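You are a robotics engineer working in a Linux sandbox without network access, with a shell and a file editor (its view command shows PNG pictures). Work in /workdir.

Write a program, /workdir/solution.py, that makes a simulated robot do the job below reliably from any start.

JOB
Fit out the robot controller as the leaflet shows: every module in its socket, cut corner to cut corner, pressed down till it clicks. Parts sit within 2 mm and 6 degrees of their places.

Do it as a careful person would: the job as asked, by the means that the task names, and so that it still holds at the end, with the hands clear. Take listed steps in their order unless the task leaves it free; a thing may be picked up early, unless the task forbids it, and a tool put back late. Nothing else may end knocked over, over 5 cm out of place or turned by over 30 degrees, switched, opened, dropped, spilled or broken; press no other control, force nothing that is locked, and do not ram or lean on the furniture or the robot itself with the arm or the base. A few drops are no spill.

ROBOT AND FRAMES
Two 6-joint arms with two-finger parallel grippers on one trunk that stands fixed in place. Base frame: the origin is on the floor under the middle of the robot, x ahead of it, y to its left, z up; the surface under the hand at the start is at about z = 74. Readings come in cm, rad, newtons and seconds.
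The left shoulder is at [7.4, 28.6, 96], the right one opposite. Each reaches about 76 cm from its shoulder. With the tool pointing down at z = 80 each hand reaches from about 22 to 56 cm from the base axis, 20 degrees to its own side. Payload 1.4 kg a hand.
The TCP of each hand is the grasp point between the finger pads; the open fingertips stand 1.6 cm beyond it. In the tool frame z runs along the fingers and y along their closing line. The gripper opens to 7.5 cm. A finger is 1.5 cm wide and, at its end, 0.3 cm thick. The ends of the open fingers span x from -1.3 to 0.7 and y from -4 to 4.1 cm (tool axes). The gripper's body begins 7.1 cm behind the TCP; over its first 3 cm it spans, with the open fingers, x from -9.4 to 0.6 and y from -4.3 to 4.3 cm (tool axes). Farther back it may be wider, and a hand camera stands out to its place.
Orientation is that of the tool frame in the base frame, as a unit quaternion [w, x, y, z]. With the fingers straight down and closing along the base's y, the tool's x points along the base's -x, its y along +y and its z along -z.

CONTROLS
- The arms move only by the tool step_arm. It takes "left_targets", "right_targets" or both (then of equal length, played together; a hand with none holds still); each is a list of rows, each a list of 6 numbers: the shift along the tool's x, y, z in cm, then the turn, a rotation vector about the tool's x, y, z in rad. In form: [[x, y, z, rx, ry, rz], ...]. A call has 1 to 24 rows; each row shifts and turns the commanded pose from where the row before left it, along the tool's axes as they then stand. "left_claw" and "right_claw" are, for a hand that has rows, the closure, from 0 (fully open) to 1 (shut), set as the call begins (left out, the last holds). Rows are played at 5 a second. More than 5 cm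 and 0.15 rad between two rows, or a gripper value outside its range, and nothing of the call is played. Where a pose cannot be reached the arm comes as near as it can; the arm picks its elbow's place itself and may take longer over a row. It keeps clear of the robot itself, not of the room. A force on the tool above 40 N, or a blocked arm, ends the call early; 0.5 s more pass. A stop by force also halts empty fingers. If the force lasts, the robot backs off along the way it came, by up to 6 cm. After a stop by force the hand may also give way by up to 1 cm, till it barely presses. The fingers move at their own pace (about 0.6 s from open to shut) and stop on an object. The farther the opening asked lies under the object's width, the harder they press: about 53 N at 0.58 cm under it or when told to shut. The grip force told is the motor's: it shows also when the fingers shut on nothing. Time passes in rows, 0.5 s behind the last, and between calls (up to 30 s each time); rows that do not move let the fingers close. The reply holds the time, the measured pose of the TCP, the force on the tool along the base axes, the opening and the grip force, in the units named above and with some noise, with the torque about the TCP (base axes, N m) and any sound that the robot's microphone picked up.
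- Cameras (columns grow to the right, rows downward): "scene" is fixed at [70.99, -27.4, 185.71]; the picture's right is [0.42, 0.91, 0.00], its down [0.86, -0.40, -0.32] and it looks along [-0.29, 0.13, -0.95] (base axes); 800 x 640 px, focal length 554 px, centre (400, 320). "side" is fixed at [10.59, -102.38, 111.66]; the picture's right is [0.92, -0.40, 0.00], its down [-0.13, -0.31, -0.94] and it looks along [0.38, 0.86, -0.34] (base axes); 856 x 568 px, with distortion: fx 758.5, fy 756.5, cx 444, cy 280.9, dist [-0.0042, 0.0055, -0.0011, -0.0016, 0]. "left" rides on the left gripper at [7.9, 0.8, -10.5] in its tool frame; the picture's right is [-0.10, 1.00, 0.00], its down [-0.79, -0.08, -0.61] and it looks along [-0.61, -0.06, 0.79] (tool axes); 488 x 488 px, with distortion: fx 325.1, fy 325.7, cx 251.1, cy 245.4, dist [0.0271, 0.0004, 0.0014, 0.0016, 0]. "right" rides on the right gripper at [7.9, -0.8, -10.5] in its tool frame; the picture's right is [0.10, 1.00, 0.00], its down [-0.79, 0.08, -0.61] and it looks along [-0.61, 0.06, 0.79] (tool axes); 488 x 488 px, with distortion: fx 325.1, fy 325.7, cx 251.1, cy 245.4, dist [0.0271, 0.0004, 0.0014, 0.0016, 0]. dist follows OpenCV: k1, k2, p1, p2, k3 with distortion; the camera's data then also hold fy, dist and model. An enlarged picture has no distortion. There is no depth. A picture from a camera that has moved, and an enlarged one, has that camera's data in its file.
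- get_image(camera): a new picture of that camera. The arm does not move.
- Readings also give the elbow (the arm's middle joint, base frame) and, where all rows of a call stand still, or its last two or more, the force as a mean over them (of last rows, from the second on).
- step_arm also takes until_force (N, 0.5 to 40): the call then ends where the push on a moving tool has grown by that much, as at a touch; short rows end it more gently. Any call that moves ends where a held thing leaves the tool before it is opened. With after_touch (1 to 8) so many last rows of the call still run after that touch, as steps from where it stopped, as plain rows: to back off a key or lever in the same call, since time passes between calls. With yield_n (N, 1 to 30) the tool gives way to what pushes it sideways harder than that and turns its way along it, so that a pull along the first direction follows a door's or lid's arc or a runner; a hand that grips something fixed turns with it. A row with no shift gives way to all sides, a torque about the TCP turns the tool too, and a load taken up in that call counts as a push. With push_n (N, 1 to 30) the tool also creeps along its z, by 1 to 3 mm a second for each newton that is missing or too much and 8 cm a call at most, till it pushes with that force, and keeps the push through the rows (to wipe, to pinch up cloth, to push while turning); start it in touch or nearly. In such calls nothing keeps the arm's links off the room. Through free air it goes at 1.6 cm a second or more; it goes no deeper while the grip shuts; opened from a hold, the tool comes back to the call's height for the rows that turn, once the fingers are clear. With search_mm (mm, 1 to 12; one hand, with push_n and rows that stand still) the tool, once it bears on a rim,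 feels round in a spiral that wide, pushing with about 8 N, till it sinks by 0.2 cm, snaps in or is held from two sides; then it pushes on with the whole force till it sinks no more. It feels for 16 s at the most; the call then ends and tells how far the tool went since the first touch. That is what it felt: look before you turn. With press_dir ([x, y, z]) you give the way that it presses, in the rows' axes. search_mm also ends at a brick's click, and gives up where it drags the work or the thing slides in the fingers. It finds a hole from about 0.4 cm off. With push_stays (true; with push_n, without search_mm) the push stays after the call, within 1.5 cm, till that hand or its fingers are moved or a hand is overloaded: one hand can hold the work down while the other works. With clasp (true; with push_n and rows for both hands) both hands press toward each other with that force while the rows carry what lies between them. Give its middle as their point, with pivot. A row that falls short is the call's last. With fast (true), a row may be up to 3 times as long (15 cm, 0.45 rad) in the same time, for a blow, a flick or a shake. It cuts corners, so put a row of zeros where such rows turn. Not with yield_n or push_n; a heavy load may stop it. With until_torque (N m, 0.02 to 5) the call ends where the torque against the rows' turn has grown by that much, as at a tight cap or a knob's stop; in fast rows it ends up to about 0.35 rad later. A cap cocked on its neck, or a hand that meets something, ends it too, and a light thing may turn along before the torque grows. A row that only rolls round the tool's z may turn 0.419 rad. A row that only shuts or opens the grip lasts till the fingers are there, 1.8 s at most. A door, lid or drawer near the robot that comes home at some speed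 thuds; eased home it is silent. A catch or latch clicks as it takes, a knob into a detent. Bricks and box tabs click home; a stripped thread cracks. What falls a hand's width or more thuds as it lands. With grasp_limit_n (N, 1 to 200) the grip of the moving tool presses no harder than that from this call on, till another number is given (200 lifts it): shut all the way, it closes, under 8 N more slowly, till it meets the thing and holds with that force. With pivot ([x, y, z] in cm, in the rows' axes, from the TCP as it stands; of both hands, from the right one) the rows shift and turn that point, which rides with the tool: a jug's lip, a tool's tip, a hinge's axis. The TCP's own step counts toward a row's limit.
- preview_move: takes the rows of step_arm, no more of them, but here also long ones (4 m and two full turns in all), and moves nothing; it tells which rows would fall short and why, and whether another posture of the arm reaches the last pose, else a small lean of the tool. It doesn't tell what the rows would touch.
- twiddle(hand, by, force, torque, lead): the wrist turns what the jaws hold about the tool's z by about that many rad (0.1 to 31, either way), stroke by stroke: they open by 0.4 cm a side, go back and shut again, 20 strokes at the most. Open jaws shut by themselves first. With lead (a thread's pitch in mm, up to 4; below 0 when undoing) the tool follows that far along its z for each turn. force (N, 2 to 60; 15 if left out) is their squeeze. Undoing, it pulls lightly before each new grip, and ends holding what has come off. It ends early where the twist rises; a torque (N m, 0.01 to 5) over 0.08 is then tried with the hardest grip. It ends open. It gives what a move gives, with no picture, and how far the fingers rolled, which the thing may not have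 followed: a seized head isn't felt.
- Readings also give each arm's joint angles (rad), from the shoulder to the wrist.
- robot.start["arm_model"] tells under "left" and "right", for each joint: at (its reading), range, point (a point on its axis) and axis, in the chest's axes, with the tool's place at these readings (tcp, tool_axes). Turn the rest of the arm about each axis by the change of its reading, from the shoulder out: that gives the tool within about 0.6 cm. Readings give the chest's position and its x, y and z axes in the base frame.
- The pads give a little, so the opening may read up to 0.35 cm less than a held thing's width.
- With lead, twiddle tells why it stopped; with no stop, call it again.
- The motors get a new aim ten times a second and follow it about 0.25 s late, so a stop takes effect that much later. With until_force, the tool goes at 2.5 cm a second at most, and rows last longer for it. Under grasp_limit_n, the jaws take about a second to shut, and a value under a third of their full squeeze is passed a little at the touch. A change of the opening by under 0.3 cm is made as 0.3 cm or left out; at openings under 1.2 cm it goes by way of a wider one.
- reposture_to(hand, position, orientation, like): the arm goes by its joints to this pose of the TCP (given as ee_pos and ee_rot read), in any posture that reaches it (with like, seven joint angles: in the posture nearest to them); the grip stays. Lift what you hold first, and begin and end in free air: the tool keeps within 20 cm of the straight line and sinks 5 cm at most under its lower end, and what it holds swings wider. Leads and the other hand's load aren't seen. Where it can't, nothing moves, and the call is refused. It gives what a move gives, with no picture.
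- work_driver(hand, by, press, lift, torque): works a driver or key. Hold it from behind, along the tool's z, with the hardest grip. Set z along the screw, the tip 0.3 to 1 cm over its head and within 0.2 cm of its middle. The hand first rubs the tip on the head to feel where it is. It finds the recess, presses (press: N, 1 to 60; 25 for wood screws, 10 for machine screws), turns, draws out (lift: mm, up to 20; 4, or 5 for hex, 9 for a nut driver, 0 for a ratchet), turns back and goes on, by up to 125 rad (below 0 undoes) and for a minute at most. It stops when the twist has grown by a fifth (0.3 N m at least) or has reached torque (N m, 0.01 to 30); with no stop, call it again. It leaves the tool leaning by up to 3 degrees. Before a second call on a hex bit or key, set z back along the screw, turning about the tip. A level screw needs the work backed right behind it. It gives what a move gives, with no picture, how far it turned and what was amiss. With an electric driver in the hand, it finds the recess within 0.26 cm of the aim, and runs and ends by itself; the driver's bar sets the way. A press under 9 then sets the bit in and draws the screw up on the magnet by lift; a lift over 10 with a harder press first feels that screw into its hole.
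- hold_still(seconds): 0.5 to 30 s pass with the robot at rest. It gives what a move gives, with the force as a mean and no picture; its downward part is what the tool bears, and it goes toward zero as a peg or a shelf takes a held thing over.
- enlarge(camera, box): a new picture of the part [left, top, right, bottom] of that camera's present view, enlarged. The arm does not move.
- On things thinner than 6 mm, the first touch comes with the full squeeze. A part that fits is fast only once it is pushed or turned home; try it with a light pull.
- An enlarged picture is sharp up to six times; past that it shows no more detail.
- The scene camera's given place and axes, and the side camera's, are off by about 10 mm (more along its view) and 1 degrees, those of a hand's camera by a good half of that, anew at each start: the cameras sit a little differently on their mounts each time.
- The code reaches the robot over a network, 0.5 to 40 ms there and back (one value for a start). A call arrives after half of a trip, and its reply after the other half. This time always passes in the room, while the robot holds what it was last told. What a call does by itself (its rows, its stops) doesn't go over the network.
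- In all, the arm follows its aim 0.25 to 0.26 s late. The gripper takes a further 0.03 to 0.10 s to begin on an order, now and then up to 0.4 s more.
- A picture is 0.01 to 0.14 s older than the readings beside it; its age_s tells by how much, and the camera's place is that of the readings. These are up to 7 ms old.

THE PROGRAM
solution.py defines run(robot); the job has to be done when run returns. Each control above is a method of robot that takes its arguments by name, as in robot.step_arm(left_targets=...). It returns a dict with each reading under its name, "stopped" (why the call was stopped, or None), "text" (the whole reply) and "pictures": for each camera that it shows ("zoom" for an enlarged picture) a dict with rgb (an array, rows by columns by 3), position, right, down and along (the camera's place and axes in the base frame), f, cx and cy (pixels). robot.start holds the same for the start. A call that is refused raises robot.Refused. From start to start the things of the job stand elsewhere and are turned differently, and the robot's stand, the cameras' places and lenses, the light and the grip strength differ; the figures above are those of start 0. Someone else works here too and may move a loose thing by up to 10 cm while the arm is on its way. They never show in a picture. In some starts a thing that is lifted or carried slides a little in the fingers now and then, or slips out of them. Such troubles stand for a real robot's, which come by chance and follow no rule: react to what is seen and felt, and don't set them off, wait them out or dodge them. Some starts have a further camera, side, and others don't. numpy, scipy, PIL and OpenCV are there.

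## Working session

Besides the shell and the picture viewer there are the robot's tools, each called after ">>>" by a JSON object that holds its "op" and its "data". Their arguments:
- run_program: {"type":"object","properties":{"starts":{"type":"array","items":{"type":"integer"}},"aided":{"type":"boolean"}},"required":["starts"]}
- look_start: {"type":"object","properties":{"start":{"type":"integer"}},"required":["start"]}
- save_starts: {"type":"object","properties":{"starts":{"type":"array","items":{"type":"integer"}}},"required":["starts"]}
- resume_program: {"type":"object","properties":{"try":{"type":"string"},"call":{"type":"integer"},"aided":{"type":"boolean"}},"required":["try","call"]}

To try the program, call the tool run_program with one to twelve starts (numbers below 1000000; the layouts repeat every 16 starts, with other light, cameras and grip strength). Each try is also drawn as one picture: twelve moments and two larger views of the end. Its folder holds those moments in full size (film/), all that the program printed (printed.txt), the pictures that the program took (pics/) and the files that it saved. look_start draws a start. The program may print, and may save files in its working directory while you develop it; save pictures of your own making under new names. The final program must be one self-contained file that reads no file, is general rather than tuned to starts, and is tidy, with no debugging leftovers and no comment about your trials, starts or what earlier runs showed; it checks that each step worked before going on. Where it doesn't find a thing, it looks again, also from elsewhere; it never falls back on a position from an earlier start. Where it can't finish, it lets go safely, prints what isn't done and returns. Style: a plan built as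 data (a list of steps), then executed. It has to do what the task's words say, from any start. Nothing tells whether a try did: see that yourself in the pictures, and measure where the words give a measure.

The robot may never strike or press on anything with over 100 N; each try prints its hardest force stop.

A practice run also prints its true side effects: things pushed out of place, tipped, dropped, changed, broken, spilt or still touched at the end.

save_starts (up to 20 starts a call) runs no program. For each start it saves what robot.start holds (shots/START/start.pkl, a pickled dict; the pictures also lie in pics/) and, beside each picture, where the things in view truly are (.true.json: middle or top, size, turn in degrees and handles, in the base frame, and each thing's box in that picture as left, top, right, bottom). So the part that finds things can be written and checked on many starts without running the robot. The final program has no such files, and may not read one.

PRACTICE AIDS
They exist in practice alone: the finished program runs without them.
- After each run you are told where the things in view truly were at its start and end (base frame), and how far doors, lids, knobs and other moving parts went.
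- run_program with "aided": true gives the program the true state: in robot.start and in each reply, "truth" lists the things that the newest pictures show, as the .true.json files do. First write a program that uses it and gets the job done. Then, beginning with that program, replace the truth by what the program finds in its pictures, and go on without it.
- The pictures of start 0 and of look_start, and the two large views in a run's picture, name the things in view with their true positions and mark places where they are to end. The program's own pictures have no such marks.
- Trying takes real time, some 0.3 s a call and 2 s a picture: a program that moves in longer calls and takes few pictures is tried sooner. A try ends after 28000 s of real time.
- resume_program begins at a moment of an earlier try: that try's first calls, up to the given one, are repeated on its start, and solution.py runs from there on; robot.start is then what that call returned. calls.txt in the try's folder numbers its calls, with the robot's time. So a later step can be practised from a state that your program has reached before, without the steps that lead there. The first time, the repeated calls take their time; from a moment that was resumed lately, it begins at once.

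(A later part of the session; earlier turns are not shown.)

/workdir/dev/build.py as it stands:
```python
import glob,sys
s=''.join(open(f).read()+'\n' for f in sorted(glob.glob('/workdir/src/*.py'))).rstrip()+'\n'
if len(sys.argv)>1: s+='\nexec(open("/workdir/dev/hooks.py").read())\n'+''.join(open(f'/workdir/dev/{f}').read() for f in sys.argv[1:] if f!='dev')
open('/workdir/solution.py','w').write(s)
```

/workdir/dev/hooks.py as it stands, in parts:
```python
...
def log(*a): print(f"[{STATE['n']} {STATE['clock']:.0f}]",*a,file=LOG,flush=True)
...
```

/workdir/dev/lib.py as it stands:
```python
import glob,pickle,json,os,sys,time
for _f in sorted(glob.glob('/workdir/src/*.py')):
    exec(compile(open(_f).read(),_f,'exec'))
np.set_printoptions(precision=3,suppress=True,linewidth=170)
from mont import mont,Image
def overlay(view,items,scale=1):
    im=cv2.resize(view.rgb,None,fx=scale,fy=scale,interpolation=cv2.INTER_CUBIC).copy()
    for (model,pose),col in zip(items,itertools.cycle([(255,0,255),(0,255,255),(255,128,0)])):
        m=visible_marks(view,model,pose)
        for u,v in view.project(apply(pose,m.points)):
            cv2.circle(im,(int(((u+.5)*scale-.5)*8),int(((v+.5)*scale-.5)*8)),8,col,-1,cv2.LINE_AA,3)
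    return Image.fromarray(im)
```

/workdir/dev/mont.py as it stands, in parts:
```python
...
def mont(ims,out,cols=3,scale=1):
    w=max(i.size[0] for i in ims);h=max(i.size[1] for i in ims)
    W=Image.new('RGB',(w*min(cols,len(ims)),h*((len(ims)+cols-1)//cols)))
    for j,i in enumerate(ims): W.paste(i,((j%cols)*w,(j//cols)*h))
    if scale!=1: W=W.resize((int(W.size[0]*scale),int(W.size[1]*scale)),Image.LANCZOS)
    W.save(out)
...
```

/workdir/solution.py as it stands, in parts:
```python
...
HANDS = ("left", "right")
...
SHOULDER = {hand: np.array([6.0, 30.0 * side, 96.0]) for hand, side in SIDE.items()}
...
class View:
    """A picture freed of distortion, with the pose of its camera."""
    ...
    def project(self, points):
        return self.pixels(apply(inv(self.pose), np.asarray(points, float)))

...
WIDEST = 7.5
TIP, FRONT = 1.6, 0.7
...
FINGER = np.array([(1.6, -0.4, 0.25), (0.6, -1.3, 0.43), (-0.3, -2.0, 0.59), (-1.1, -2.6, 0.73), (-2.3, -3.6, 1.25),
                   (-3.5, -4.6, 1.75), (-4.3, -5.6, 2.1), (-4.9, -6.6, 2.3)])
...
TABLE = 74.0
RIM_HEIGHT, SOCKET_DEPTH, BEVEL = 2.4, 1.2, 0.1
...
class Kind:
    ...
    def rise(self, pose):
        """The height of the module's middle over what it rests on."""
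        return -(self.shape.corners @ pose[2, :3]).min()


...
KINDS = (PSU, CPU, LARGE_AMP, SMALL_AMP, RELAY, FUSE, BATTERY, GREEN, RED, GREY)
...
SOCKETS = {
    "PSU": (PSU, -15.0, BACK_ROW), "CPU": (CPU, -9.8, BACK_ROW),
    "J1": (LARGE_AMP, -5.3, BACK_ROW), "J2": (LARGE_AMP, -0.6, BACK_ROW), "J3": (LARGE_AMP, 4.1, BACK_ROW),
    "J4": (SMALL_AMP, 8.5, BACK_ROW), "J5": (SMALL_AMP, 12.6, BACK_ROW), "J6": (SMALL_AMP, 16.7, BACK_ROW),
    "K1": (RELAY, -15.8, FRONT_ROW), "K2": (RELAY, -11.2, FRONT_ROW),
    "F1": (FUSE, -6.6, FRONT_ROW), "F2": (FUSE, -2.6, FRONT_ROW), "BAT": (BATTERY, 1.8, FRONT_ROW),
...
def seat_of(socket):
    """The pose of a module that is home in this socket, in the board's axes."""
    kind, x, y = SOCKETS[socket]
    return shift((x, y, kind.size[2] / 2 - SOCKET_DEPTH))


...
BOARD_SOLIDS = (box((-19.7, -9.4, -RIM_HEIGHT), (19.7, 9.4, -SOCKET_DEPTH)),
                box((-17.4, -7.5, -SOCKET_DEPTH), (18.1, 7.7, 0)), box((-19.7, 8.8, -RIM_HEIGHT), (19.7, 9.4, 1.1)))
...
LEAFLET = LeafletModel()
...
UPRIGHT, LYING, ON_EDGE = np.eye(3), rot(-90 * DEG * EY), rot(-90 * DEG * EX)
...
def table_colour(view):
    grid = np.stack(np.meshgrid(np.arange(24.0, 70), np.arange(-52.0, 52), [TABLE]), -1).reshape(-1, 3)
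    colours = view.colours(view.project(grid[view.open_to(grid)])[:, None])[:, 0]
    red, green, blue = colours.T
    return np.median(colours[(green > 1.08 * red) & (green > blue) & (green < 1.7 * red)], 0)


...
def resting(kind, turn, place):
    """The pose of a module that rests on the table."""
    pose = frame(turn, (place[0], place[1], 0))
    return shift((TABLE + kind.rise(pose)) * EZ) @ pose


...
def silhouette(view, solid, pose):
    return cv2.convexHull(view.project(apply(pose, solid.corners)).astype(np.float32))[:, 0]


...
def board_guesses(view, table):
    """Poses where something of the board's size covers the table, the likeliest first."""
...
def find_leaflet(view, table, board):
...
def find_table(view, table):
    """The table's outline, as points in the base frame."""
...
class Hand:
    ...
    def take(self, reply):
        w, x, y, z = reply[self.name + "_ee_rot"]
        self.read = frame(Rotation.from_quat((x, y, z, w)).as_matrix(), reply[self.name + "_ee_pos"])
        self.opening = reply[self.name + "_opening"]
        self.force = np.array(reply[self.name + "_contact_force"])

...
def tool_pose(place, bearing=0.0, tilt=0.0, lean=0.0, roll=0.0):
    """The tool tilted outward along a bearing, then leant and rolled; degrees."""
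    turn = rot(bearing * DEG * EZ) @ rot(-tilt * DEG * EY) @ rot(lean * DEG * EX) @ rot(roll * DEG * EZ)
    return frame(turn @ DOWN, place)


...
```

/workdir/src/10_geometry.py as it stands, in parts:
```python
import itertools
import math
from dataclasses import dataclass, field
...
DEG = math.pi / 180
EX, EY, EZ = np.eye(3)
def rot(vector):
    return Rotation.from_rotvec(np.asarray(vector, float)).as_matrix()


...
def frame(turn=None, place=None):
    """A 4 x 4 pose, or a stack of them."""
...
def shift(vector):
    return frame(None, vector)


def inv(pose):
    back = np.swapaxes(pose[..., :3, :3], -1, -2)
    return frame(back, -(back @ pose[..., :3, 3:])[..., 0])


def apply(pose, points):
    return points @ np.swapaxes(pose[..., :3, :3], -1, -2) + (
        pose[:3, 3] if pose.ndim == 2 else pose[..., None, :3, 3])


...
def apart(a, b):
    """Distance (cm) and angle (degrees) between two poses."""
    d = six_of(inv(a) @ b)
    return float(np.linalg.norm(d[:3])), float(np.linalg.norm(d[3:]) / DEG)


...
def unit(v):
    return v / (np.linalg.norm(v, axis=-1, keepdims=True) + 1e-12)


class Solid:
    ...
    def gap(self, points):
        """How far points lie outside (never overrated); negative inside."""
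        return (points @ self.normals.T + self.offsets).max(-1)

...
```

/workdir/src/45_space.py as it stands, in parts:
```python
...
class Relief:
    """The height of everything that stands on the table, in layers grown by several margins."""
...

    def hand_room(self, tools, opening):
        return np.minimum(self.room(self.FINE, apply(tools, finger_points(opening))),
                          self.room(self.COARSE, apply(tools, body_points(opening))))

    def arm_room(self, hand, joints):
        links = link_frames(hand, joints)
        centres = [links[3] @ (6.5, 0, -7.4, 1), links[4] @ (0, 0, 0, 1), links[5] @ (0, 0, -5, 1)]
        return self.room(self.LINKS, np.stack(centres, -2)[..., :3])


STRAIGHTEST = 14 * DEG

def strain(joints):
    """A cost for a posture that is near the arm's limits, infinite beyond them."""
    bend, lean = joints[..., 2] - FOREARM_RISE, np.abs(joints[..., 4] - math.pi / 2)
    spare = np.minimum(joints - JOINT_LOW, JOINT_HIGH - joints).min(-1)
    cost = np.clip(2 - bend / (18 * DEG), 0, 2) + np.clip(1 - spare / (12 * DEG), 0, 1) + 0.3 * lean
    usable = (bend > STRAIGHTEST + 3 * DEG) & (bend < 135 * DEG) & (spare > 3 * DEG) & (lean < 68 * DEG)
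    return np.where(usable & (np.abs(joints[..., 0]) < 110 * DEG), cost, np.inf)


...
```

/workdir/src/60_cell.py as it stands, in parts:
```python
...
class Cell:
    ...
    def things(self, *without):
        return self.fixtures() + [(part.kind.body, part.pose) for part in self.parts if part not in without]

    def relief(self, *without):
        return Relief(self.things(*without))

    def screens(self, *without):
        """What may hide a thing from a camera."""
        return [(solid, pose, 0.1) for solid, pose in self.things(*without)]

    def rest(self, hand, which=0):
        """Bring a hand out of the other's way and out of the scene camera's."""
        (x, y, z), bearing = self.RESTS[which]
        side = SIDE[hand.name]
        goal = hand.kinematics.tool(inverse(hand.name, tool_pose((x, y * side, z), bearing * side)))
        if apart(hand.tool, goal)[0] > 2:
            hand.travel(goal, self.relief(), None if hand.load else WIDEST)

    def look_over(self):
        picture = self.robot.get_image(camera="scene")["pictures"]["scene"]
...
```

```bash
cd /workdir
python3 - <<'E'
p='/workdir/src/45_space.py';s=open(p).read()
s=s.replace('''    def hand_room(''','''    def rooms(self, layer, points, spots):
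        """The same for several sets of points, each shifted to each of several spots."""
        strides = (self.SHAPE[1], 1)
        cells = (np.rint(points[..., :2] / self.CELL).astype(int) @ strides)[..., None] + self.cells(spots) @ strides
        return (points[..., 2:].astype(np.float32) - self.layers[layer].take(cells, mode="clip")).min(-2)

    def hand_room(''')
open(p,'w').write(s)
p='/workdir/src/10_geometry.py';s=open(p).read()
s=s.replace('import itertools\n','import functools\nimport itertools\n')
open(p,'w').write(s)
E
cat > src/50_planning.py <<'E'

# ---------------------------------------------------------------- choosing grasps and places

PAD = np.array([(x, 0, z) for z in np.arange(-1.9, TIP, 0.2) for x in np.arange(-2.9, FRONT, 0.2)
                if x > np.interp(-z, -FINGER[:, 0], FINGER[:, 1])])
TIP_CORNERS = np.array([(FRONT, 0, TIP), (-0.4, 0, TIP)])
APPROACHES = [quarter + angle for quarter in (0, 90, 180, 270) for angle in (0, 10, 20, 30, 35, 40, 45, 50, 55, 60, 70, 80)]
TABLE_GAP, SOCKET_GAP = 1.2, 0.7
MOVE_COST = 4.0


class Grasps:
    """Ways to hold a module, as poses of the tool in the module's axes."""

    def __init__(self, kind, poses):
        poses = np.array(poses)
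        widths = np.round(np.abs(poses[:, :3, 1])) @ kind.size
        pads = apply(poses, PAD)
        sides = poses[:, None, :3, 1] * (widths[:, None, None] / 2 - 0.03)
        touch = np.minimum(kind.body.gap(pads + sides) < 0, kind.body.gap(pads - sides) < 0)
        areas = touch.sum(1) * 0.04 + 1e-6
        self.kind, self.poses, self.widths = kind, poses, widths
        self.middles = np.sum(pads * touch[..., None], 1) * 0.04 / areas[:, None]
        self.costs = np.where(areas > 0.3, 0.8 / areas, 9) + np.linalg.norm(self.middles, axis=1) * kind.size.prod() / 400
        self.costs += np.clip(2 * (widths + 1.0 - WIDEST), 0, None)
        self.points = {gap: [np.array([apply(pose, outline(min(width + gap, WIDEST))) for pose, width in zip(poses, widths)])
                             for outline in (finger_points, body_points)] for gap in (TABLE_GAP, SOCKET_GAP)}

    def holding(self, hands, relief, pose, spots=None, gap=TABLE_GAP, least=0.0):
        """What it costs each hand to hold the module so, at pose, shifted to each spot: [hand, grasp, spot]."""
        if spots is None:
            spots = np.round(pose[None, :3, 3] * (1, 1, 0))
            pose = shift(-spots[0]) @ pose
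        costs = np.full((len(hands), len(self.poses), len(spots)), np.inf, np.float32)
        tools = pose @ self.poses
        fingers, body = (apply(pose, points) for points in self.points[gap])
        which = np.flatnonzero((np.abs(tools[:, 2, 1]) < 0.6) & (tools[:, 2, 2] < -0.3) & (body[..., 2].min(1) > TABLE + 0.4))
        room = relief.rooms(Relief.COARSE, body[which], spots)
        grasp, spot = np.nonzero((room > least) & (relief.rooms(Relief.FINE, fingers[which], spots) > 0))
        crowding = 0.6 * np.clip(1 - room[grasp, spot] / 1.5, 0, 1) + 4 * np.abs(tools[which[grasp], 2, 1])
        tools = tools[which[grasp]]
        tools[:, :3, 3] += spots[spot]
        for index, hand in enumerate(hands):
            near = np.flatnonzero(np.linalg.norm(tools[:, :2, 3] - SHOULDER[hand.name][:2], axis=1) < 75)
            joints = hand.kinematics.joints(tools[near], rough=True)
            cost = strain(joints, least * 5 * DEG)
            near, joints, cost = (each[np.isfinite(cost)] for each in (near, joints, cost))
            above = hand.kinematics.joints(shift(3 * EZ) @ tools[near], rough=True)
            clear = np.isfinite(strain(above, -3 * DEG)) & (relief.arm_room(hand.name, joints) > 0)
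            costs[index, which[grasp[near]], spot[near]] = np.where(clear, cost + crowding[near], np.inf)
        return costs

    def seating(self, hands, relief, seat):
        """What it costs each hand to press the module home, held so: [hand, grasp]."""
        tilts = np.arccos(np.clip(-self.poses[:, 2, 2], -1, 1))
        costs = self.holding(hands, relief, seat, gap=SOCKET_GAP)[..., 0] + (tilts / (30 * DEG)) ** 2
        return np.where(tilts < 46 * DEG, costs + np.linalg.norm(self.middles[:, :2], axis=1), np.inf)


@functools.cache
def grasps_of(kind):
    half, poses = kind.size / 2, []
    for axis, sign, angle, variant in itertools.product(range(3), (1, -1), APPROACHES, (0, 1)):
        across, along = [each for each in np.eye(3) if not each[axis]]
        way = math.cos(angle * DEG) * across + math.sin(angle * DEG) * along
        turn = np.column_stack([np.cross(sign * np.eye(3)[axis], way), sign * np.eye(3)[axis], way])
        if axis == 0:
            spot, beyond = (half[2] - (1.4, 0.9)[variant]) * EZ, (1.5, 1.0)[variant]
        else:
            spot, beyond = -variant * np.sign(round(way @ along, 6)) * min(2.0, half @ along - 0.9) * along, 1.5
        low, high = 0.2 - half + (SOCKET_DEPTH + 0.1) * EZ * (axis == 0), half - 0.2
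        pose = frame(turn, spot + (beyond - TIP) * way - 0.1 * turn[:, 0])
        corners, steep = apply(pose, TIP_CORNERS), np.abs(way) > 0.3
        over = ((corners - np.where(way > 0, high, low))[:, steep] / way[steep]).max()
        entry = ((spot + np.sign(way) * half)[steep] / way[steep]).min()
        poses.append(shift(-max(0.0, over, entry + beyond - 3.3) * way) @ pose)
    return Grasps(kind, poses)


class Routes:
    """The cheapest ways to bring a module to its seat, setting it down on the way as often as it takes."""

    def __init__(self, grasps, hands, relief, seat, spots, faces=(UPRIGHT, LYING, ON_EDGE)):
        self.grasps, self.hands, self.spots = grasps, hands, spots
        self.turns = [resting(grasps.kind, rot(yaw * DEG * EZ) @ face, (0, 0)) for face in faces for yaw in range(0, 360, 30)]
        self.direct = grasps.seating(hands, relief, seat)
        self.holds = np.full(self.direct.shape + (len(self.turns), len(spots)), np.inf, np.float32)
        for index, turn in enumerate(self.turns):
            free = np.flatnonzero(relief.rooms(Relief.WIDE, apply(turn, grasps.kind.skin) * (1, 1, 0) + TABLE * EZ, spots) > -2)
            self.holds[:, :, index, free] = grasps.holding(hands, relief, turn, spots[free], least=0.25)
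        self.extra = 0.02 * np.linalg.norm(spots[:, :2] - seat[:2, 3], axis=1) + 0.4 * np.array(
            [abs(turn[2, 1]) for turn in self.turns])[:, None]
        self.onward = self.direct
        for _ in range(4):
            self.values = (self.holds + self.taking()[..., None, None].astype(np.float32)).min((0, 1))
            self.onward = np.minimum(self.direct, self.setting_down().min((2, 3)))

    def taking(self):
        """What it costs from here on, once a hand takes the module by a grasp."""
        return self.onward + self.grasps.costs + MOVE_COST

    def setting_down(self):
        return self.holds + (self.values + self.extra).astype(np.float32)

    def place(self, costs):
        turn, spot = np.unravel_index(costs.argmin(), costs.shape)
        return shift(self.spots[spot]) @ self.turns[turn]


@dataclass
class Carry:
    """Take a part by a grasp and bring it to a pose on the table, or into a socket."""
    part: object
    hand: object
    grasp: np.ndarray
    place: np.ndarray = None
    socket: str = ""


@dataclass
class Drag:
    """Pull a part over the table with the shut fingertips on its top."""
    part: object
    hand: object
    touch: np.ndarray
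    vector: np.ndarray


def plan_drag(part, routes, relief, on_table):
    """The drag after which the part is easiest to take, or at least nearer; None if there is none."""
    kind, hands, middle = part.kind, routes.hands, part.pose[:3, 3]
    vectors = np.array([far * np.array([math.cos(a), math.sin(a), 0]) for far in (4, 7, 11, 16, 22)
                        for a in np.arange(24) * 15 * DEG])
    skin = apply(part.pose, kind.skin)
    sole = (skin - 0.45 * unit((skin - middle) * (1, 1, 0))) * (1, 1, 0) + TABLE * EZ
    sweep = np.linspace(0, 1, 16)[1:, None, None, None] * vectors[:, None]
    vectors = vectors[(relief.room(Relief.FINE, sole + sweep).min(0) > -0.5) & on_table(middle + vectors)]
    if not len(vectors):
        return None
    ends, here = middle * (1, 1, 0) + vectors, shift(-middle * (1, 1, 0)) @ part.pose
    ease = [(routes.grasps.holding(hands, relief, frame(rot(yaw * DEG * EZ)) @ here, ends, least=0.25)
             + routes.taking()[..., None]).min((0, 1)) for yaw in (-20, 0, 20)]
    reach = np.min([np.linalg.norm(ends[:, :2] - SHOULDER[name][:2], axis=1) for name in HANDS], 0)
    costs = np.minimum(ease, 30 + 0.3 * np.abs(reach - 42)).mean(0) + 0.12 * np.linalg.norm(vectors, axis=1)
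    top, best = skin[:, 2].max(), (np.inf, None)
    spread = np.sort(kind.size[np.abs(part.pose[2, :3]) < 0.7])[0] / 2 - 0.7
    for hand, swing, tilt, roll, short in itertools.product(hands, (0, -30, 30, -60, 60), (15, 30, 42, 52, 60),
                                                            (0, 90, -90), (0, max(spread, 0))):
        out = unit((middle - SHOULDER[hand.name]) * (1, 1, 0))
        touch = tool_pose(None, math.atan2(out[1], out[0]) / DEG + swing, tilt, 0, roll)
        tip = apply(touch, TIP_CORNERS)
        touch = shift(np.append((middle - short * out)[:2], top) - tip[tip[:, 2].argmin()]) @ touch
        tools = shift(np.linspace(0, 1, 7)[:, None, None] * vectors) @ touch
        effort = strain(hand.kinematics.joints(tools, rough=True), -2 * DEG).max(0)
        if np.isfinite(effort).any():
            total = np.where(relief.hand_room(tools, 0).min(0) > 0.3, costs + effort + 0.6 * short + tilt / 60, np.inf)
            if total.min() < best[0]:
                best = (total.min(), Drag(part, hand, inv(part.pose) @ touch, vectors[total.argmin()]))
    return best[1]


class Planner:
    """Says what to do next to get a part into a socket."""

    def __init__(self, cell):
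        self.cell, self.hands, self.refused = cell, list(cell.hands.values()), []

    def spots(self, clear_of=()):
        board = self.cell.board
        spots = np.stack(np.meshgrid(np.arange(23.0, board[0, 3] + 8, 3), np.arange(-57.0, 58, 3), [0]), -1).reshape(-1, 3)
        spots = spots[self.cell.on_table(spots, 7)]
        for part in clear_of:
            spots = spots[np.linalg.norm(spots[:, :2] - part.pose[:2, 3], axis=1) > 19]
        return spots

    def routes(self, part, socket, clear_of=()):
        return Routes(grasps_of(part.kind), self.hands, self.cell.relief(part), self.cell.seat(socket), self.spots(clear_of))

    def starts(self, part, *without):
        """The cost of each grasp where the part now is; dearer if it is like one that failed there."""
        grasps = grasps_of(part.kind)
        costs = grasps.holding(self.hands, self.cell.relief(part, *without), part.pose)[..., 0]
        for hand, tool in self.refused:
            off = inv(tool) @ part.pose @ grasps.poses
            alike = (np.linalg.norm(off[:, :3, 3], axis=1) < 3) & (np.trace(off[:, :3, :3], axis1=1, axis2=2) > 2.9)
            costs[self.hands.index(hand), alike] += 2.5
        return costs

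    def toward(self, part, socket):
        grasps, starts = grasps_of(part.kind), self.starts(part)
        direct = starts + grasps.costs + grasps.seating(self.hands, self.cell.relief(part), self.cell.seat(socket))
        if direct.min() > 8:
            routes = self.routes(part, socket)
            totals = starts + routes.taking() - MOVE_COST
            if not np.isfinite(totals.min()):
                return self.free(part, routes, [])
            if totals.min() < direct.min() - 0.5:
                hand, grasp = np.unravel_index(totals.argmin(), totals.shape)
                return Carry(part, self.hands[hand], grasps.poses[grasp], routes.place(routes.setting_down()[hand, grasp]))
        hand, grasp = np.unravel_index(direct.argmin(), direct.shape)
        return Carry(part, self.hands[hand], grasps.poses[grasp], socket=socket)

    def aside(self, part, clear_of):
        """Take a part out of the way, to where it is best placed for its own turn."""
        socket = next(name for name in self.cell.empty() if SOCKETS[name][0] is part.kind)
        routes = self.routes(part, socket, clear_of)
        routes.values = np.minimum(routes.values, 40)
        places = routes.setting_down()
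        routes.onward = places.min((2, 3))
        totals = self.starts(part) + routes.taking()
        if not np.isfinite(totals.min()):
            return self.free(part, routes, clear_of)
        hand, grasp = np.unravel_index(totals.argmin(), totals.shape)
        return Carry(part, self.hands[hand], routes.grasps.poses[grasp], routes.place(places[hand, grasp]))

    def free(self, part, routes, waiting):
        """No grasp leads on from where the part is: drag it, or clear a neighbour away."""
        drag = plan_drag(part, routes, self.cell.relief(part), self.cell.on_table) if lies_flat(part) else None
        others = sorted((other for other in self.cell.loose() if other is not part and other not in waiting),
                        key=lambda other: apart(other.pose, part.pose)[0])[:4 if len(waiting) < 2 else 0]
        helpful = [other for other in others if np.isfinite((self.starts(part, other) + routes.taking()).min())]
        for other in helpful + ([] if drag else others):
            action = self.aside(other, waiting + [part])
            if isinstance(action, Carry) or (action and not drag):
                return action
        return drag


def lies_flat(part):
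    return np.abs(part.pose[2, :3]).max() > 0.995 and part.pose[2, 3] - part.kind.rise(part.pose) < TABLE + 0.5
E
python3 - <<'E'
p='/workdir/src/45_space.py';s=open(p).read()
s=s.replace('def strain(joints):','def strain(joints, margin=0.0):')
s=s.replace('''    usable = (bend > STRAIGHTEST + 3 * DEG) & (bend < 135 * DEG) & (spare > 3 * DEG) & (lean < 68 * DEG)
    return np.where(usable & (np.abs(joints[..., 0]) < 110 * DEG), cost, np.inf)''','''    usable = (bend > STRAIGHTEST + 3 * DEG + margin) & (spare > 4 * DEG + margin) & (lean < 66 * DEG - margin)
    return np.where(usable & (bend < 135 * DEG) & (np.abs(joints[..., 0]) < 110 * DEG), cost, np.inf)''')
open(p,'w').write(s)
p='/workdir/src/60_cell.py';s=open(p).read()
s=s.replace('''    def relief(self, *without):
        return Relief(self.things(*without))
''','''    def relief(self, *without):
        return Relief(self.things(*without))

    def loose(self):
        return [part for part in self.parts if not part.socket]

    def empty(self):
        return [name for name in SOCKETS if all(part.socket != name for part in self.parts)]

    def seat(self, socket):
        return self.board @ seat_of(socket)

    def on_table(self, points, margin=5.0):
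        rim = self.table[:, :2].astype(np.float32)
        return np.array([cv2.pointPolygonTest(rim, (x, y), True) > margin for x, y in points[:, :2]], bool)
''')
open(p,'w').write(s)
E
cat > dev/layouts.py <<'E'
from lib import *
K={k.name:k for k in KINDS};OUT={};ims=[]
for st in range(16):
    d=pickle.load(open(f'/workdir/shots/{st}/start.pkl','rb'));v=View(d['pictures']['scene']);tb=table_colour(v)
    T={}
    for c in d['pictures']:
        for t in json.load(open(f'/workdir/shots/{st}/pics/000_{c}.true.json'))['things']: T[tuple(t['centre'])]=t
    b=board_guesses(v,tb)[0];l=find_leaflet(v,tb,b);ims.append(overlay(v,[(LEAFLET,l)]))
    im=np.array(ims[-1]);cv2.polylines(im,[np.int32(silhouette(v,BOARD_SOLIDS[0],b)),np.int32(v.project(find_table(v,tb)))],True,(255,255,0),2);ims[-1]=Image.fromarray(im)
    print(st,len(T),b[:2,3],round(np.arctan2(b[1,0],b[0,0])/DEG),l[:2,3],round(np.arctan2(l[1,0],l[0,0])/DEG))
    OUT[st]=dict(board=b,leaflet=l,table=find_table(v,tb),things=list(T.values()))
pickle.dump(OUT,open('layouts.pkl','wb'));mont(ims,'/workdir/v/a.png',4,.45)
E
cd dev && python3 layouts.py
```

```text
0 16 [ 50. -11.] -87 [64.836 -9.758] -3
1 16 [44. 19.] -90 [74.54 10.69] 3
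2 16 [59. -6.] -87 [ 73.482 -10.152] -3
3 16 [ 49. -12.] -90 [68.61 -4.59] 6
4 16 [41. 24.] -114 [72.988  4.199] 18
5 16 [50.  1.] -87 [71.667 -2.968] 15
6 16 [54. -5.] -90 [78.134 -2.692] -9
7 16 [52. -4.] -87 [72.974 -1.326] -11
8 16 [51.  5.] -87 [73.144  6.279] -6
9 16 [51.  5.] -90 [65.572  0.246] -1
10 16 [49. -5.] -90 [ 66.33  -10.896] 2
11 16 [57.  1.] -90 [79.884  1.208] 2
12 16 [54.  5.] -87 [76.662  9.542] -13
13 16 [ 53. -12.] -93 [68.852 -7.296] 1
14 16 [50. -4.] -90 [66.92  -6.343] -12
15 16 [51.  9.] -87 [70.371 17.735] 1
```

View /workdir/v/a.png

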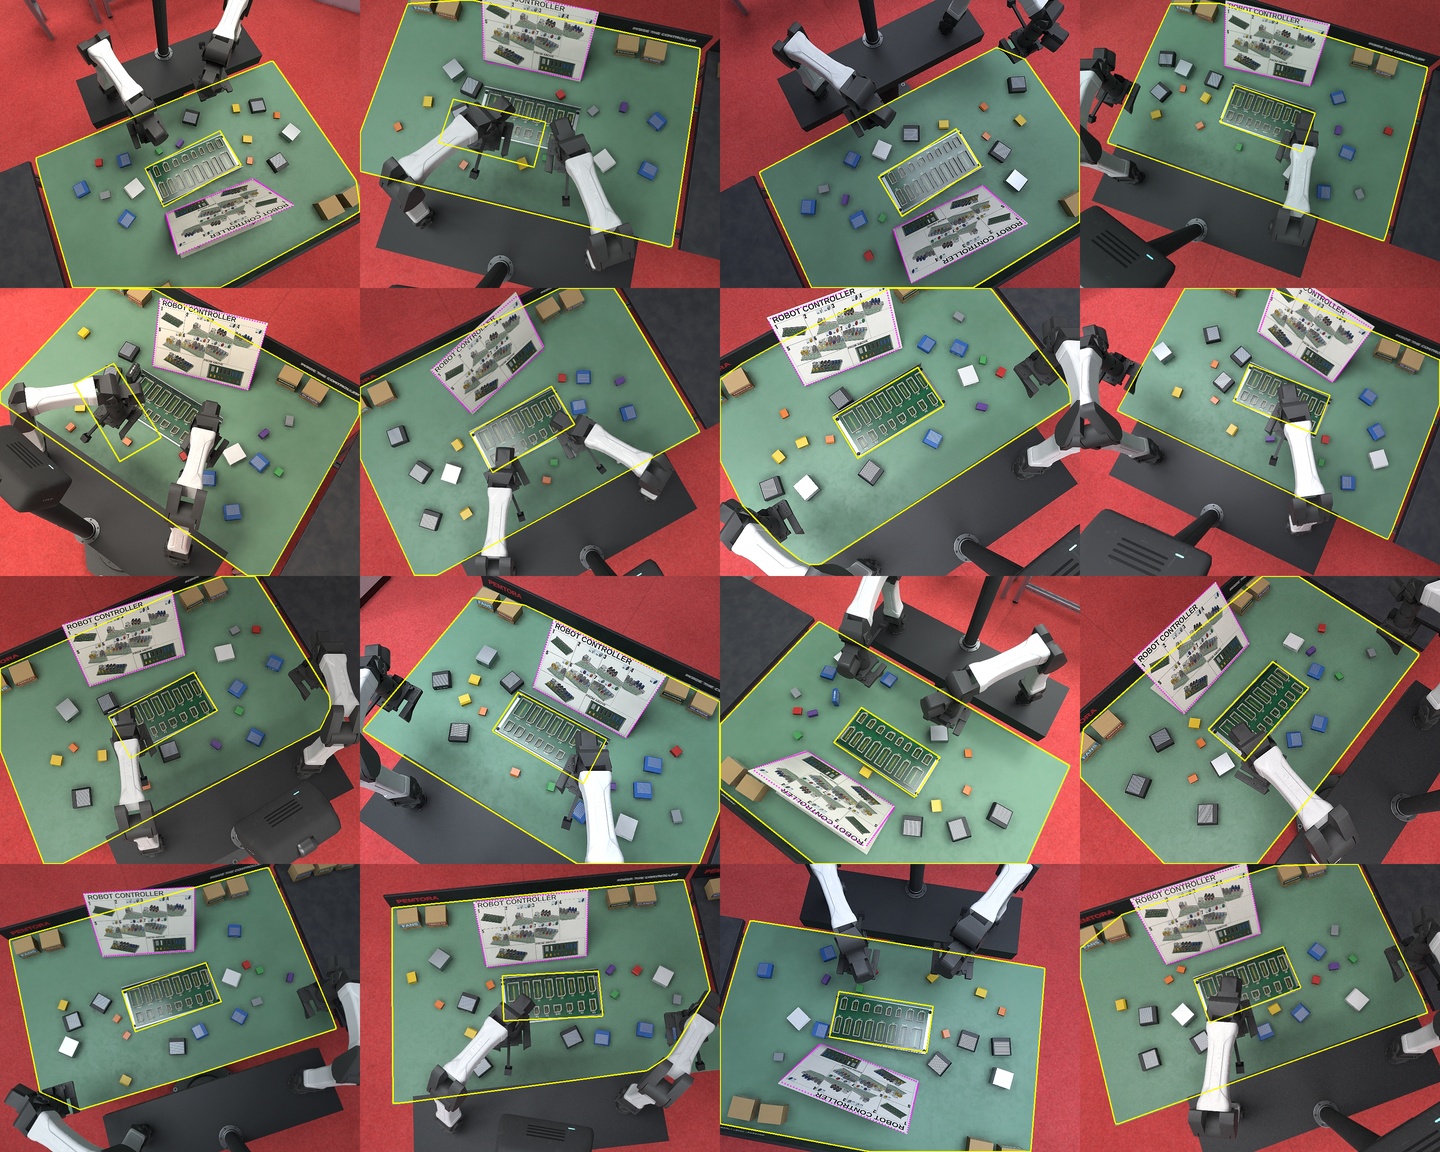

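```bash
cd /workdir; ls; wc -l src/*.py dev/*.py
```

```text
dev
pics
runs
shots
solution.py
src
start0
v
   122 src/10_geometry.py
   131 src/20_arms.py
   222 src/30_views.py
    55 src/32_gripper.py
   127 src/35_models.py
   183 src/40_finding.py
    94 src/45_space.py
   230 src/50_planning.py
   139 src/55_hand.py
   212 src/60_cell.py
    65 dev/ba.py
    31 dev/ba2.py
     4 dev/build.py
    17 dev/c1.py
    16 dev/d1.py
     7 dev/d2.py
    25 dev/em.py
    19 dev/em2.py
    29 dev/em3.py
    23 dev/em4.py
     7 dev/em5.py
     7 dev/f1.py
    51 dev/f2.py
    15 dev/g1.py
    49 dev/hooks.py
    19 dev/k1.py
    40 dev/k2.py
    10 dev/k3.py
    48 dev/k4.py
     8 dev/k5.py
    60 dev/kin0.py
    13 dev/l1.py
     7 dev/l2.py
    12 dev/layouts.py
    12 dev/lib.py
    36 dev/m1.py
    10 dev/mont.py
    42 dev/pr.py
    21 dev/t1.py
     7 dev/t_survey.py
  2225 total
```

```bash
cd /workdir; cat src/00* 2>/dev/null; cat src/10_geometry.py src/20_arms.py
```

```text
import functools
import itertools
import math
from dataclasses import dataclass, field

import cv2
import numpy as np
from scipy.optimize import least_squares, linear_sum_assignment
from scipy.spatial import ConvexHull
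from scipy.spatial.transform import Rotation

# ---------------------------------------------------------------- geometry

DEG = math.pi / 180
EX, EY, EZ = np.eye(3)


def rot(vector):
    return Rotation.from_rotvec(np.asarray(vector, float)).as_matrix()


def rotvec(matrix):
    return Rotation.from_matrix(matrix).as_rotvec()


def frame(turn=None, place=None):
    """A 4 x 4 pose, or a stack of them."""
    turn = np.eye(3) if turn is None else np.asarray(turn, float)
    place = np.zeros(3) if place is None else np.asarray(place, float)
    pose = np.zeros(np.broadcast_shapes(turn.shape[:-2], place.shape[:-1]) + (4, 4))
    pose[..., :3, :3], pose[..., :3, 3], pose[..., 3, 3] = turn, place, 1
    return pose


def shift(vector):
    return frame(None, vector)


def inv(pose):
    back = np.swapaxes(pose[..., :3, :3], -1, -2)
    return frame(back, -(back @ pose[..., :3, 3:])[..., 0])


def apply(pose, points):
    return points @ np.swapaxes(pose[..., :3, :3], -1, -2) + (
        pose[:3, 3] if pose.ndim == 2 else pose[..., None, :3, 3])


def motion(six):
    """The pose for a shift (cm) and a rotation vector (rad)."""
    return frame(rot(six[3:6]), six[:3])


def six_of(pose):
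    return np.concatenate([pose[:3, 3], rotvec(pose[:3, :3])])


def adjoint(pose):
    """Carries a small motion from a frame's own axes to those in which its pose is given."""
    turn = pose[:3, :3]
    return np.block([[turn, np.cross(pose[:3, 3], turn.T).T], [np.zeros((3, 3)), turn]])


def apart(a, b):
    """Distance (cm) and angle (degrees) between two poses."""
    d = six_of(inv(a) @ b)
    return float(np.linalg.norm(d[:3])), float(np.linalg.norm(d[3:]) / DEG)


def between(a, b, part):
    turn = rotvec(a[:3, :3].T @ b[:3, :3])
    return frame(a[:3, :3] @ rot(turn * part), a[:3, 3] * (1 - part) + b[:3, 3] * part)


def unit(v):
    return v / (np.linalg.norm(v, axis=-1, keepdims=True) + 1e-12)


class Solid:
    """A convex body: its corners, face planes and edges."""

    def __init__(self, points):
        points = np.asarray(points, float)
        hull = ConvexHull(points)
        planes = []
        for plane in hull.equations:
            if not any(np.allclose(plane, other, atol=1e-6) for other in planes):
                planes.append(plane)
        self.corners = points[hull.vertices]
        self.normals, self.offsets = np.array(planes)[:, :3], np.array(planes)[:, 3]
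        self.middle = self.corners.mean(0)
        self.radius = np.linalg.norm(self.corners - self.middle, axis=1).max()
        on = np.abs(self.corners @ self.normals.T + self.offsets) < 1e-5
        self.faces = [np.flatnonzero(column) for column in on.T]
        self.edges = []
        for i, j in itertools.combinations(range(len(planes)), 2):
            ends = np.flatnonzero(on[:, i] & on[:, j])
            if len(ends) == 2:
                self.edges.append((*self.corners[ends], i, j))

    def gap(self, points):
        """How far points lie outside (never overrated); negative inside."""
        return (points @ self.normals.T + self.offsets).max(-1)

    def hides(self, eye, points, margin=0.0):
        """Whether the body, grown by margin, cuts the sight lines from eye to points."""
        start = self.normals @ eye + self.offsets - margin
        rate = (points - eye) @ self.normals.T
        rate = np.where(np.abs(rate) < 1e-9, 1e-9, rate)
        cut = -start / rate
        enter = np.where(rate < 0, cut, 0).max(-1)
        leave = np.where(rate > 0, cut, 1).min(-1)
        return np.maximum(enter, 0) < np.minimum(leave, 1)

    def skin(self, spacing):
        """Points along all edges."""
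        lines = [np.linspace(a, b, int(np.linalg.norm(b - a) / spacing) + 2) for a, b, _, _ in self.edges]
        return np.unique(np.round(np.vstack(lines), 4), axis=0)


def box(low, high):
    return Solid(list(itertools.product(*zip(low, high))))

# ---------------------------------------------------------------- the arms

HANDS = ("left", "right")
SIDE = {"left": 1, "right": -1}
SHOULDER = {hand: np.array([6.0, 30.0 * side, 96.0]) for hand, side in SIDE.items()}
JOINT_LOW = np.array([-2.58309, -1.53589, 0.03491, -1.53589, 0.03491, -2.05949])
JOINT_HIGH = np.array([3.01942, 2.05949, 3.05433, 1.53589, 3.10669, 2.05949])
UPPER_ARM, FOREARM, FOREARM_RISE = 26.4, math.hypot(24.5, 6.0), math.atan2(6.0, 24.5)
DOWN = np.diag([-1.0, 1.0, -1.0])
LINK_SHIFTS = ((2, 0, 0), (0, 0, UPPER_ARM), (24.5, 0, 6), (0, 0, -7.4), (0, 0, 0))
JOINT_AXES = (2, 1, 1, 1, 0, 2)
JOINT_ZERO = np.array([0, 0, 1, 1, 1, 0]) * math.pi / 2
FLANGE_TO_TCP = frame(DOWN, (-4.4, 0, -16.63))


def spin(axis, angle):
    """Turns about a coordinate axis, for an array of angles."""
    angle = np.asarray(angle, float)
    turn, (i, j) = np.zeros(angle.shape + (3, 3)), ((axis + 1) % 3, (axis + 2) % 3)
    turn[..., axis, axis] = 1
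    turn[..., i, i] = turn[..., j, j] = np.cos(angle)
    turn[..., j, i], turn[..., i, j] = np.sin(angle), -np.sin(angle)
    return turn


def joint_signs(hand):
    return np.array([-SIDE[hand], 1, 1, 1, SIDE[hand], SIDE[hand]])


def link_frames(hand, joints):
    """The frames of the six links and of the tool."""
    angles = (np.asarray(joints) - JOINT_ZERO) * joint_signs(hand)
    frames = [frame(spin(2, angles[..., 0]), SHOULDER[hand])]
    for index, offset in enumerate(LINK_SHIFTS, 1):
        frames.append(frames[-1] @ frame(spin(JOINT_AXES[index], angles[..., index]), offset))
    return frames + [frames[-1] @ FLANGE_TO_TCP]


def forward(hand, joints):
    return link_frames(hand, joints)[-1]


def inverse(hand, pose, straightest=0.0):
    """Joint angles for tool poses. Out of reach, the elbow keeps a bend of straightest."""
    axes, side = pose[..., :3, :3], SIDE[hand]
    wrist = pose[..., :3, 3] - 4.4 * axes[..., 0] - 16.63 * axes[..., 2] - SHOULDER[hand]
    bearing = np.arctan2(wrist[..., 1], wrist[..., 0])
    c, s = np.cos(bearing)[..., None], np.sin(bearing)[..., None]
    out, across, up = (axes[..., 0, :] * c + axes[..., 1, :] * s, axes[..., 1, :] * c - axes[..., 0, :] * s,
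                       axes[..., 2, :])
    tilt = np.arctan2(out[..., 2], -up[..., 2])
    far = np.hypot(wrist[..., 0], wrist[..., 1]) - 2 - 7.4 * np.sin(tilt)
    high = wrist[..., 2] + 7.4 * np.cos(tilt)
    span = np.hypot(far, high)
    bend = np.arccos(np.clip((span ** 2 - UPPER_ARM ** 2 - FOREARM ** 2) / (2 * UPPER_ARM * FOREARM), -1, 1))
    bend = np.maximum(bend, straightest)
    lift = np.arctan2(far, high) - np.arctan2(FOREARM * np.sin(bend), UPPER_ARM + FOREARM * np.cos(bend))
    ahead = out * np.cos(tilt)[..., None] + up * np.sin(tilt)[..., None]
    return np.stack([-side * bearing, lift, bend + FOREARM_RISE, math.pi - tilt - lift - bend - FOREARM_RISE,
                     math.pi / 2 + side * np.arcsin(np.clip(across[..., 2], -1, 1)),
                     side * np.arctan2(-ahead[..., 1], -ahead[..., 0])], -1)


def joint_screws(hand, frames):
    """Each joint's axis and a point on it."""
    axes = [frames[j][..., :3, JOINT_AXES[j]] * sign for j, sign in enumerate(joint_signs(hand))]
    return np.stack(axes, -2), np.stack([link[..., :3, 3] for link in frames[:6]], -2)


def weight_torques(hand, joints):
    """Roughly what the links' weight does to each joint (N m)."""
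    frames = link_frames(hand, joints)
    axes, points = joint_screws(hand, frames)
    masses = ((1, 1.2, (0, 0, 13)), (2, 1.0, (12, 0, 5)), (3, 0.45, (5, 0, -5)), (4, 0.4, (0, 0, 0)),
              (5, 0.7, (0, 0, -6)))
    total = 0
    for link, mass, middle in masses:
        lever = (frames[link] @ (*middle, 1))[..., None, :3] - points
        total = total + np.sum(np.cross(lever, -0.0981 * mass * EZ) * axes, -1) * (np.arange(6) <= link)
    return total


class Kinematics:
    """Where the tool truly is at given joint readings, learnt from what the hand's camera sees.

    The errors are a shifted base, a shifted tool, an offset in each joint and a sag under the arm's weight.
    """

    SLACK = np.array([2, 2, 1, 0.006, 0.006, 0.03] + [0.3] * 3 + [0.02] * 3 + [0.06] * 6 + [0.004] * 3 + [0.02] * 3)
    FLOOR = np.diag(np.array([0.07] * 3 + [0.003] * 3) ** 2)

    def __init__(self, hand):
        self.hand, self.errors, self.sightings = hand, np.zeros(24), []

    def parts(self, errors):
        base = shift(SHOULDER[self.hand]) @ motion(errors[:6]) @ shift(-SHOULDER[self.hand])
        return base, motion(errors[6:12]), errors[12:18], errors[18:]

    def tool(self, joints, errors=None, torques=None):
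        base, tip, offsets, sag = self.parts(self.errors if errors is None else errors)
        torques = weight_torques(self.hand, joints) if torques is None else torques
        return base @ forward(self.hand, joints + offsets + sag * torques) @ tip

    def joints(self, pose, straightest=-1.0, rough=False):
        """The readings at which the tool truly has this pose."""
        base, tip, offsets, sag = self.parts(self.errors)
        ideal = inv(base) @ pose @ inv(tip)
        slip = offsets + sag * weight_torques(self.hand, np.array([0, 0.9, 1.0, 0.8, 1.57, 0]))
        true = inverse(self.hand, ideal, max(0.0, straightest + slip[2]))
        if not rough:
            slip = offsets + sag * weight_torques(self.hand, true - slip)
        return true - slip

    def learn(self, joints, tool, spread):
        """Take in one sighting of the tool's pose, with its covariance in the tool's axes."""
        self.sightings.append((joints, tool, np.linalg.inv(np.linalg.cholesky(spread + self.FLOOR))))
        joints, tools, scales = map(np.array, zip(*self.sightings))
        torques = weight_torques(self.hand, joints)

        def misses(errors):
            off = inv(self.tool(joints, errors, torques)) @ tools
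            return (scales @ np.hstack([off[:, :3, 3], rotvec(off[:, :3, :3])])[..., None])[..., 0]

        for turn in range(4):
            miss = misses(self.errors)
            slope = np.stack([(misses(self.errors + step) - miss).ravel() for step in np.eye(24) * 1e-5], 1) / 1e-5
            trust = 1 / (1 + np.sum(miss ** 2, 1) / 30) if turn or len(miss) > 8 else np.ones(len(miss))
            weighted = slope.T * np.repeat(trust, 6)
            self.errors = self.errors - np.linalg.solve(weighted @ slope + np.diag(self.SLACK ** -2),
                                                        weighted @ miss.ravel() + self.errors / self.SLACK ** 2)
```

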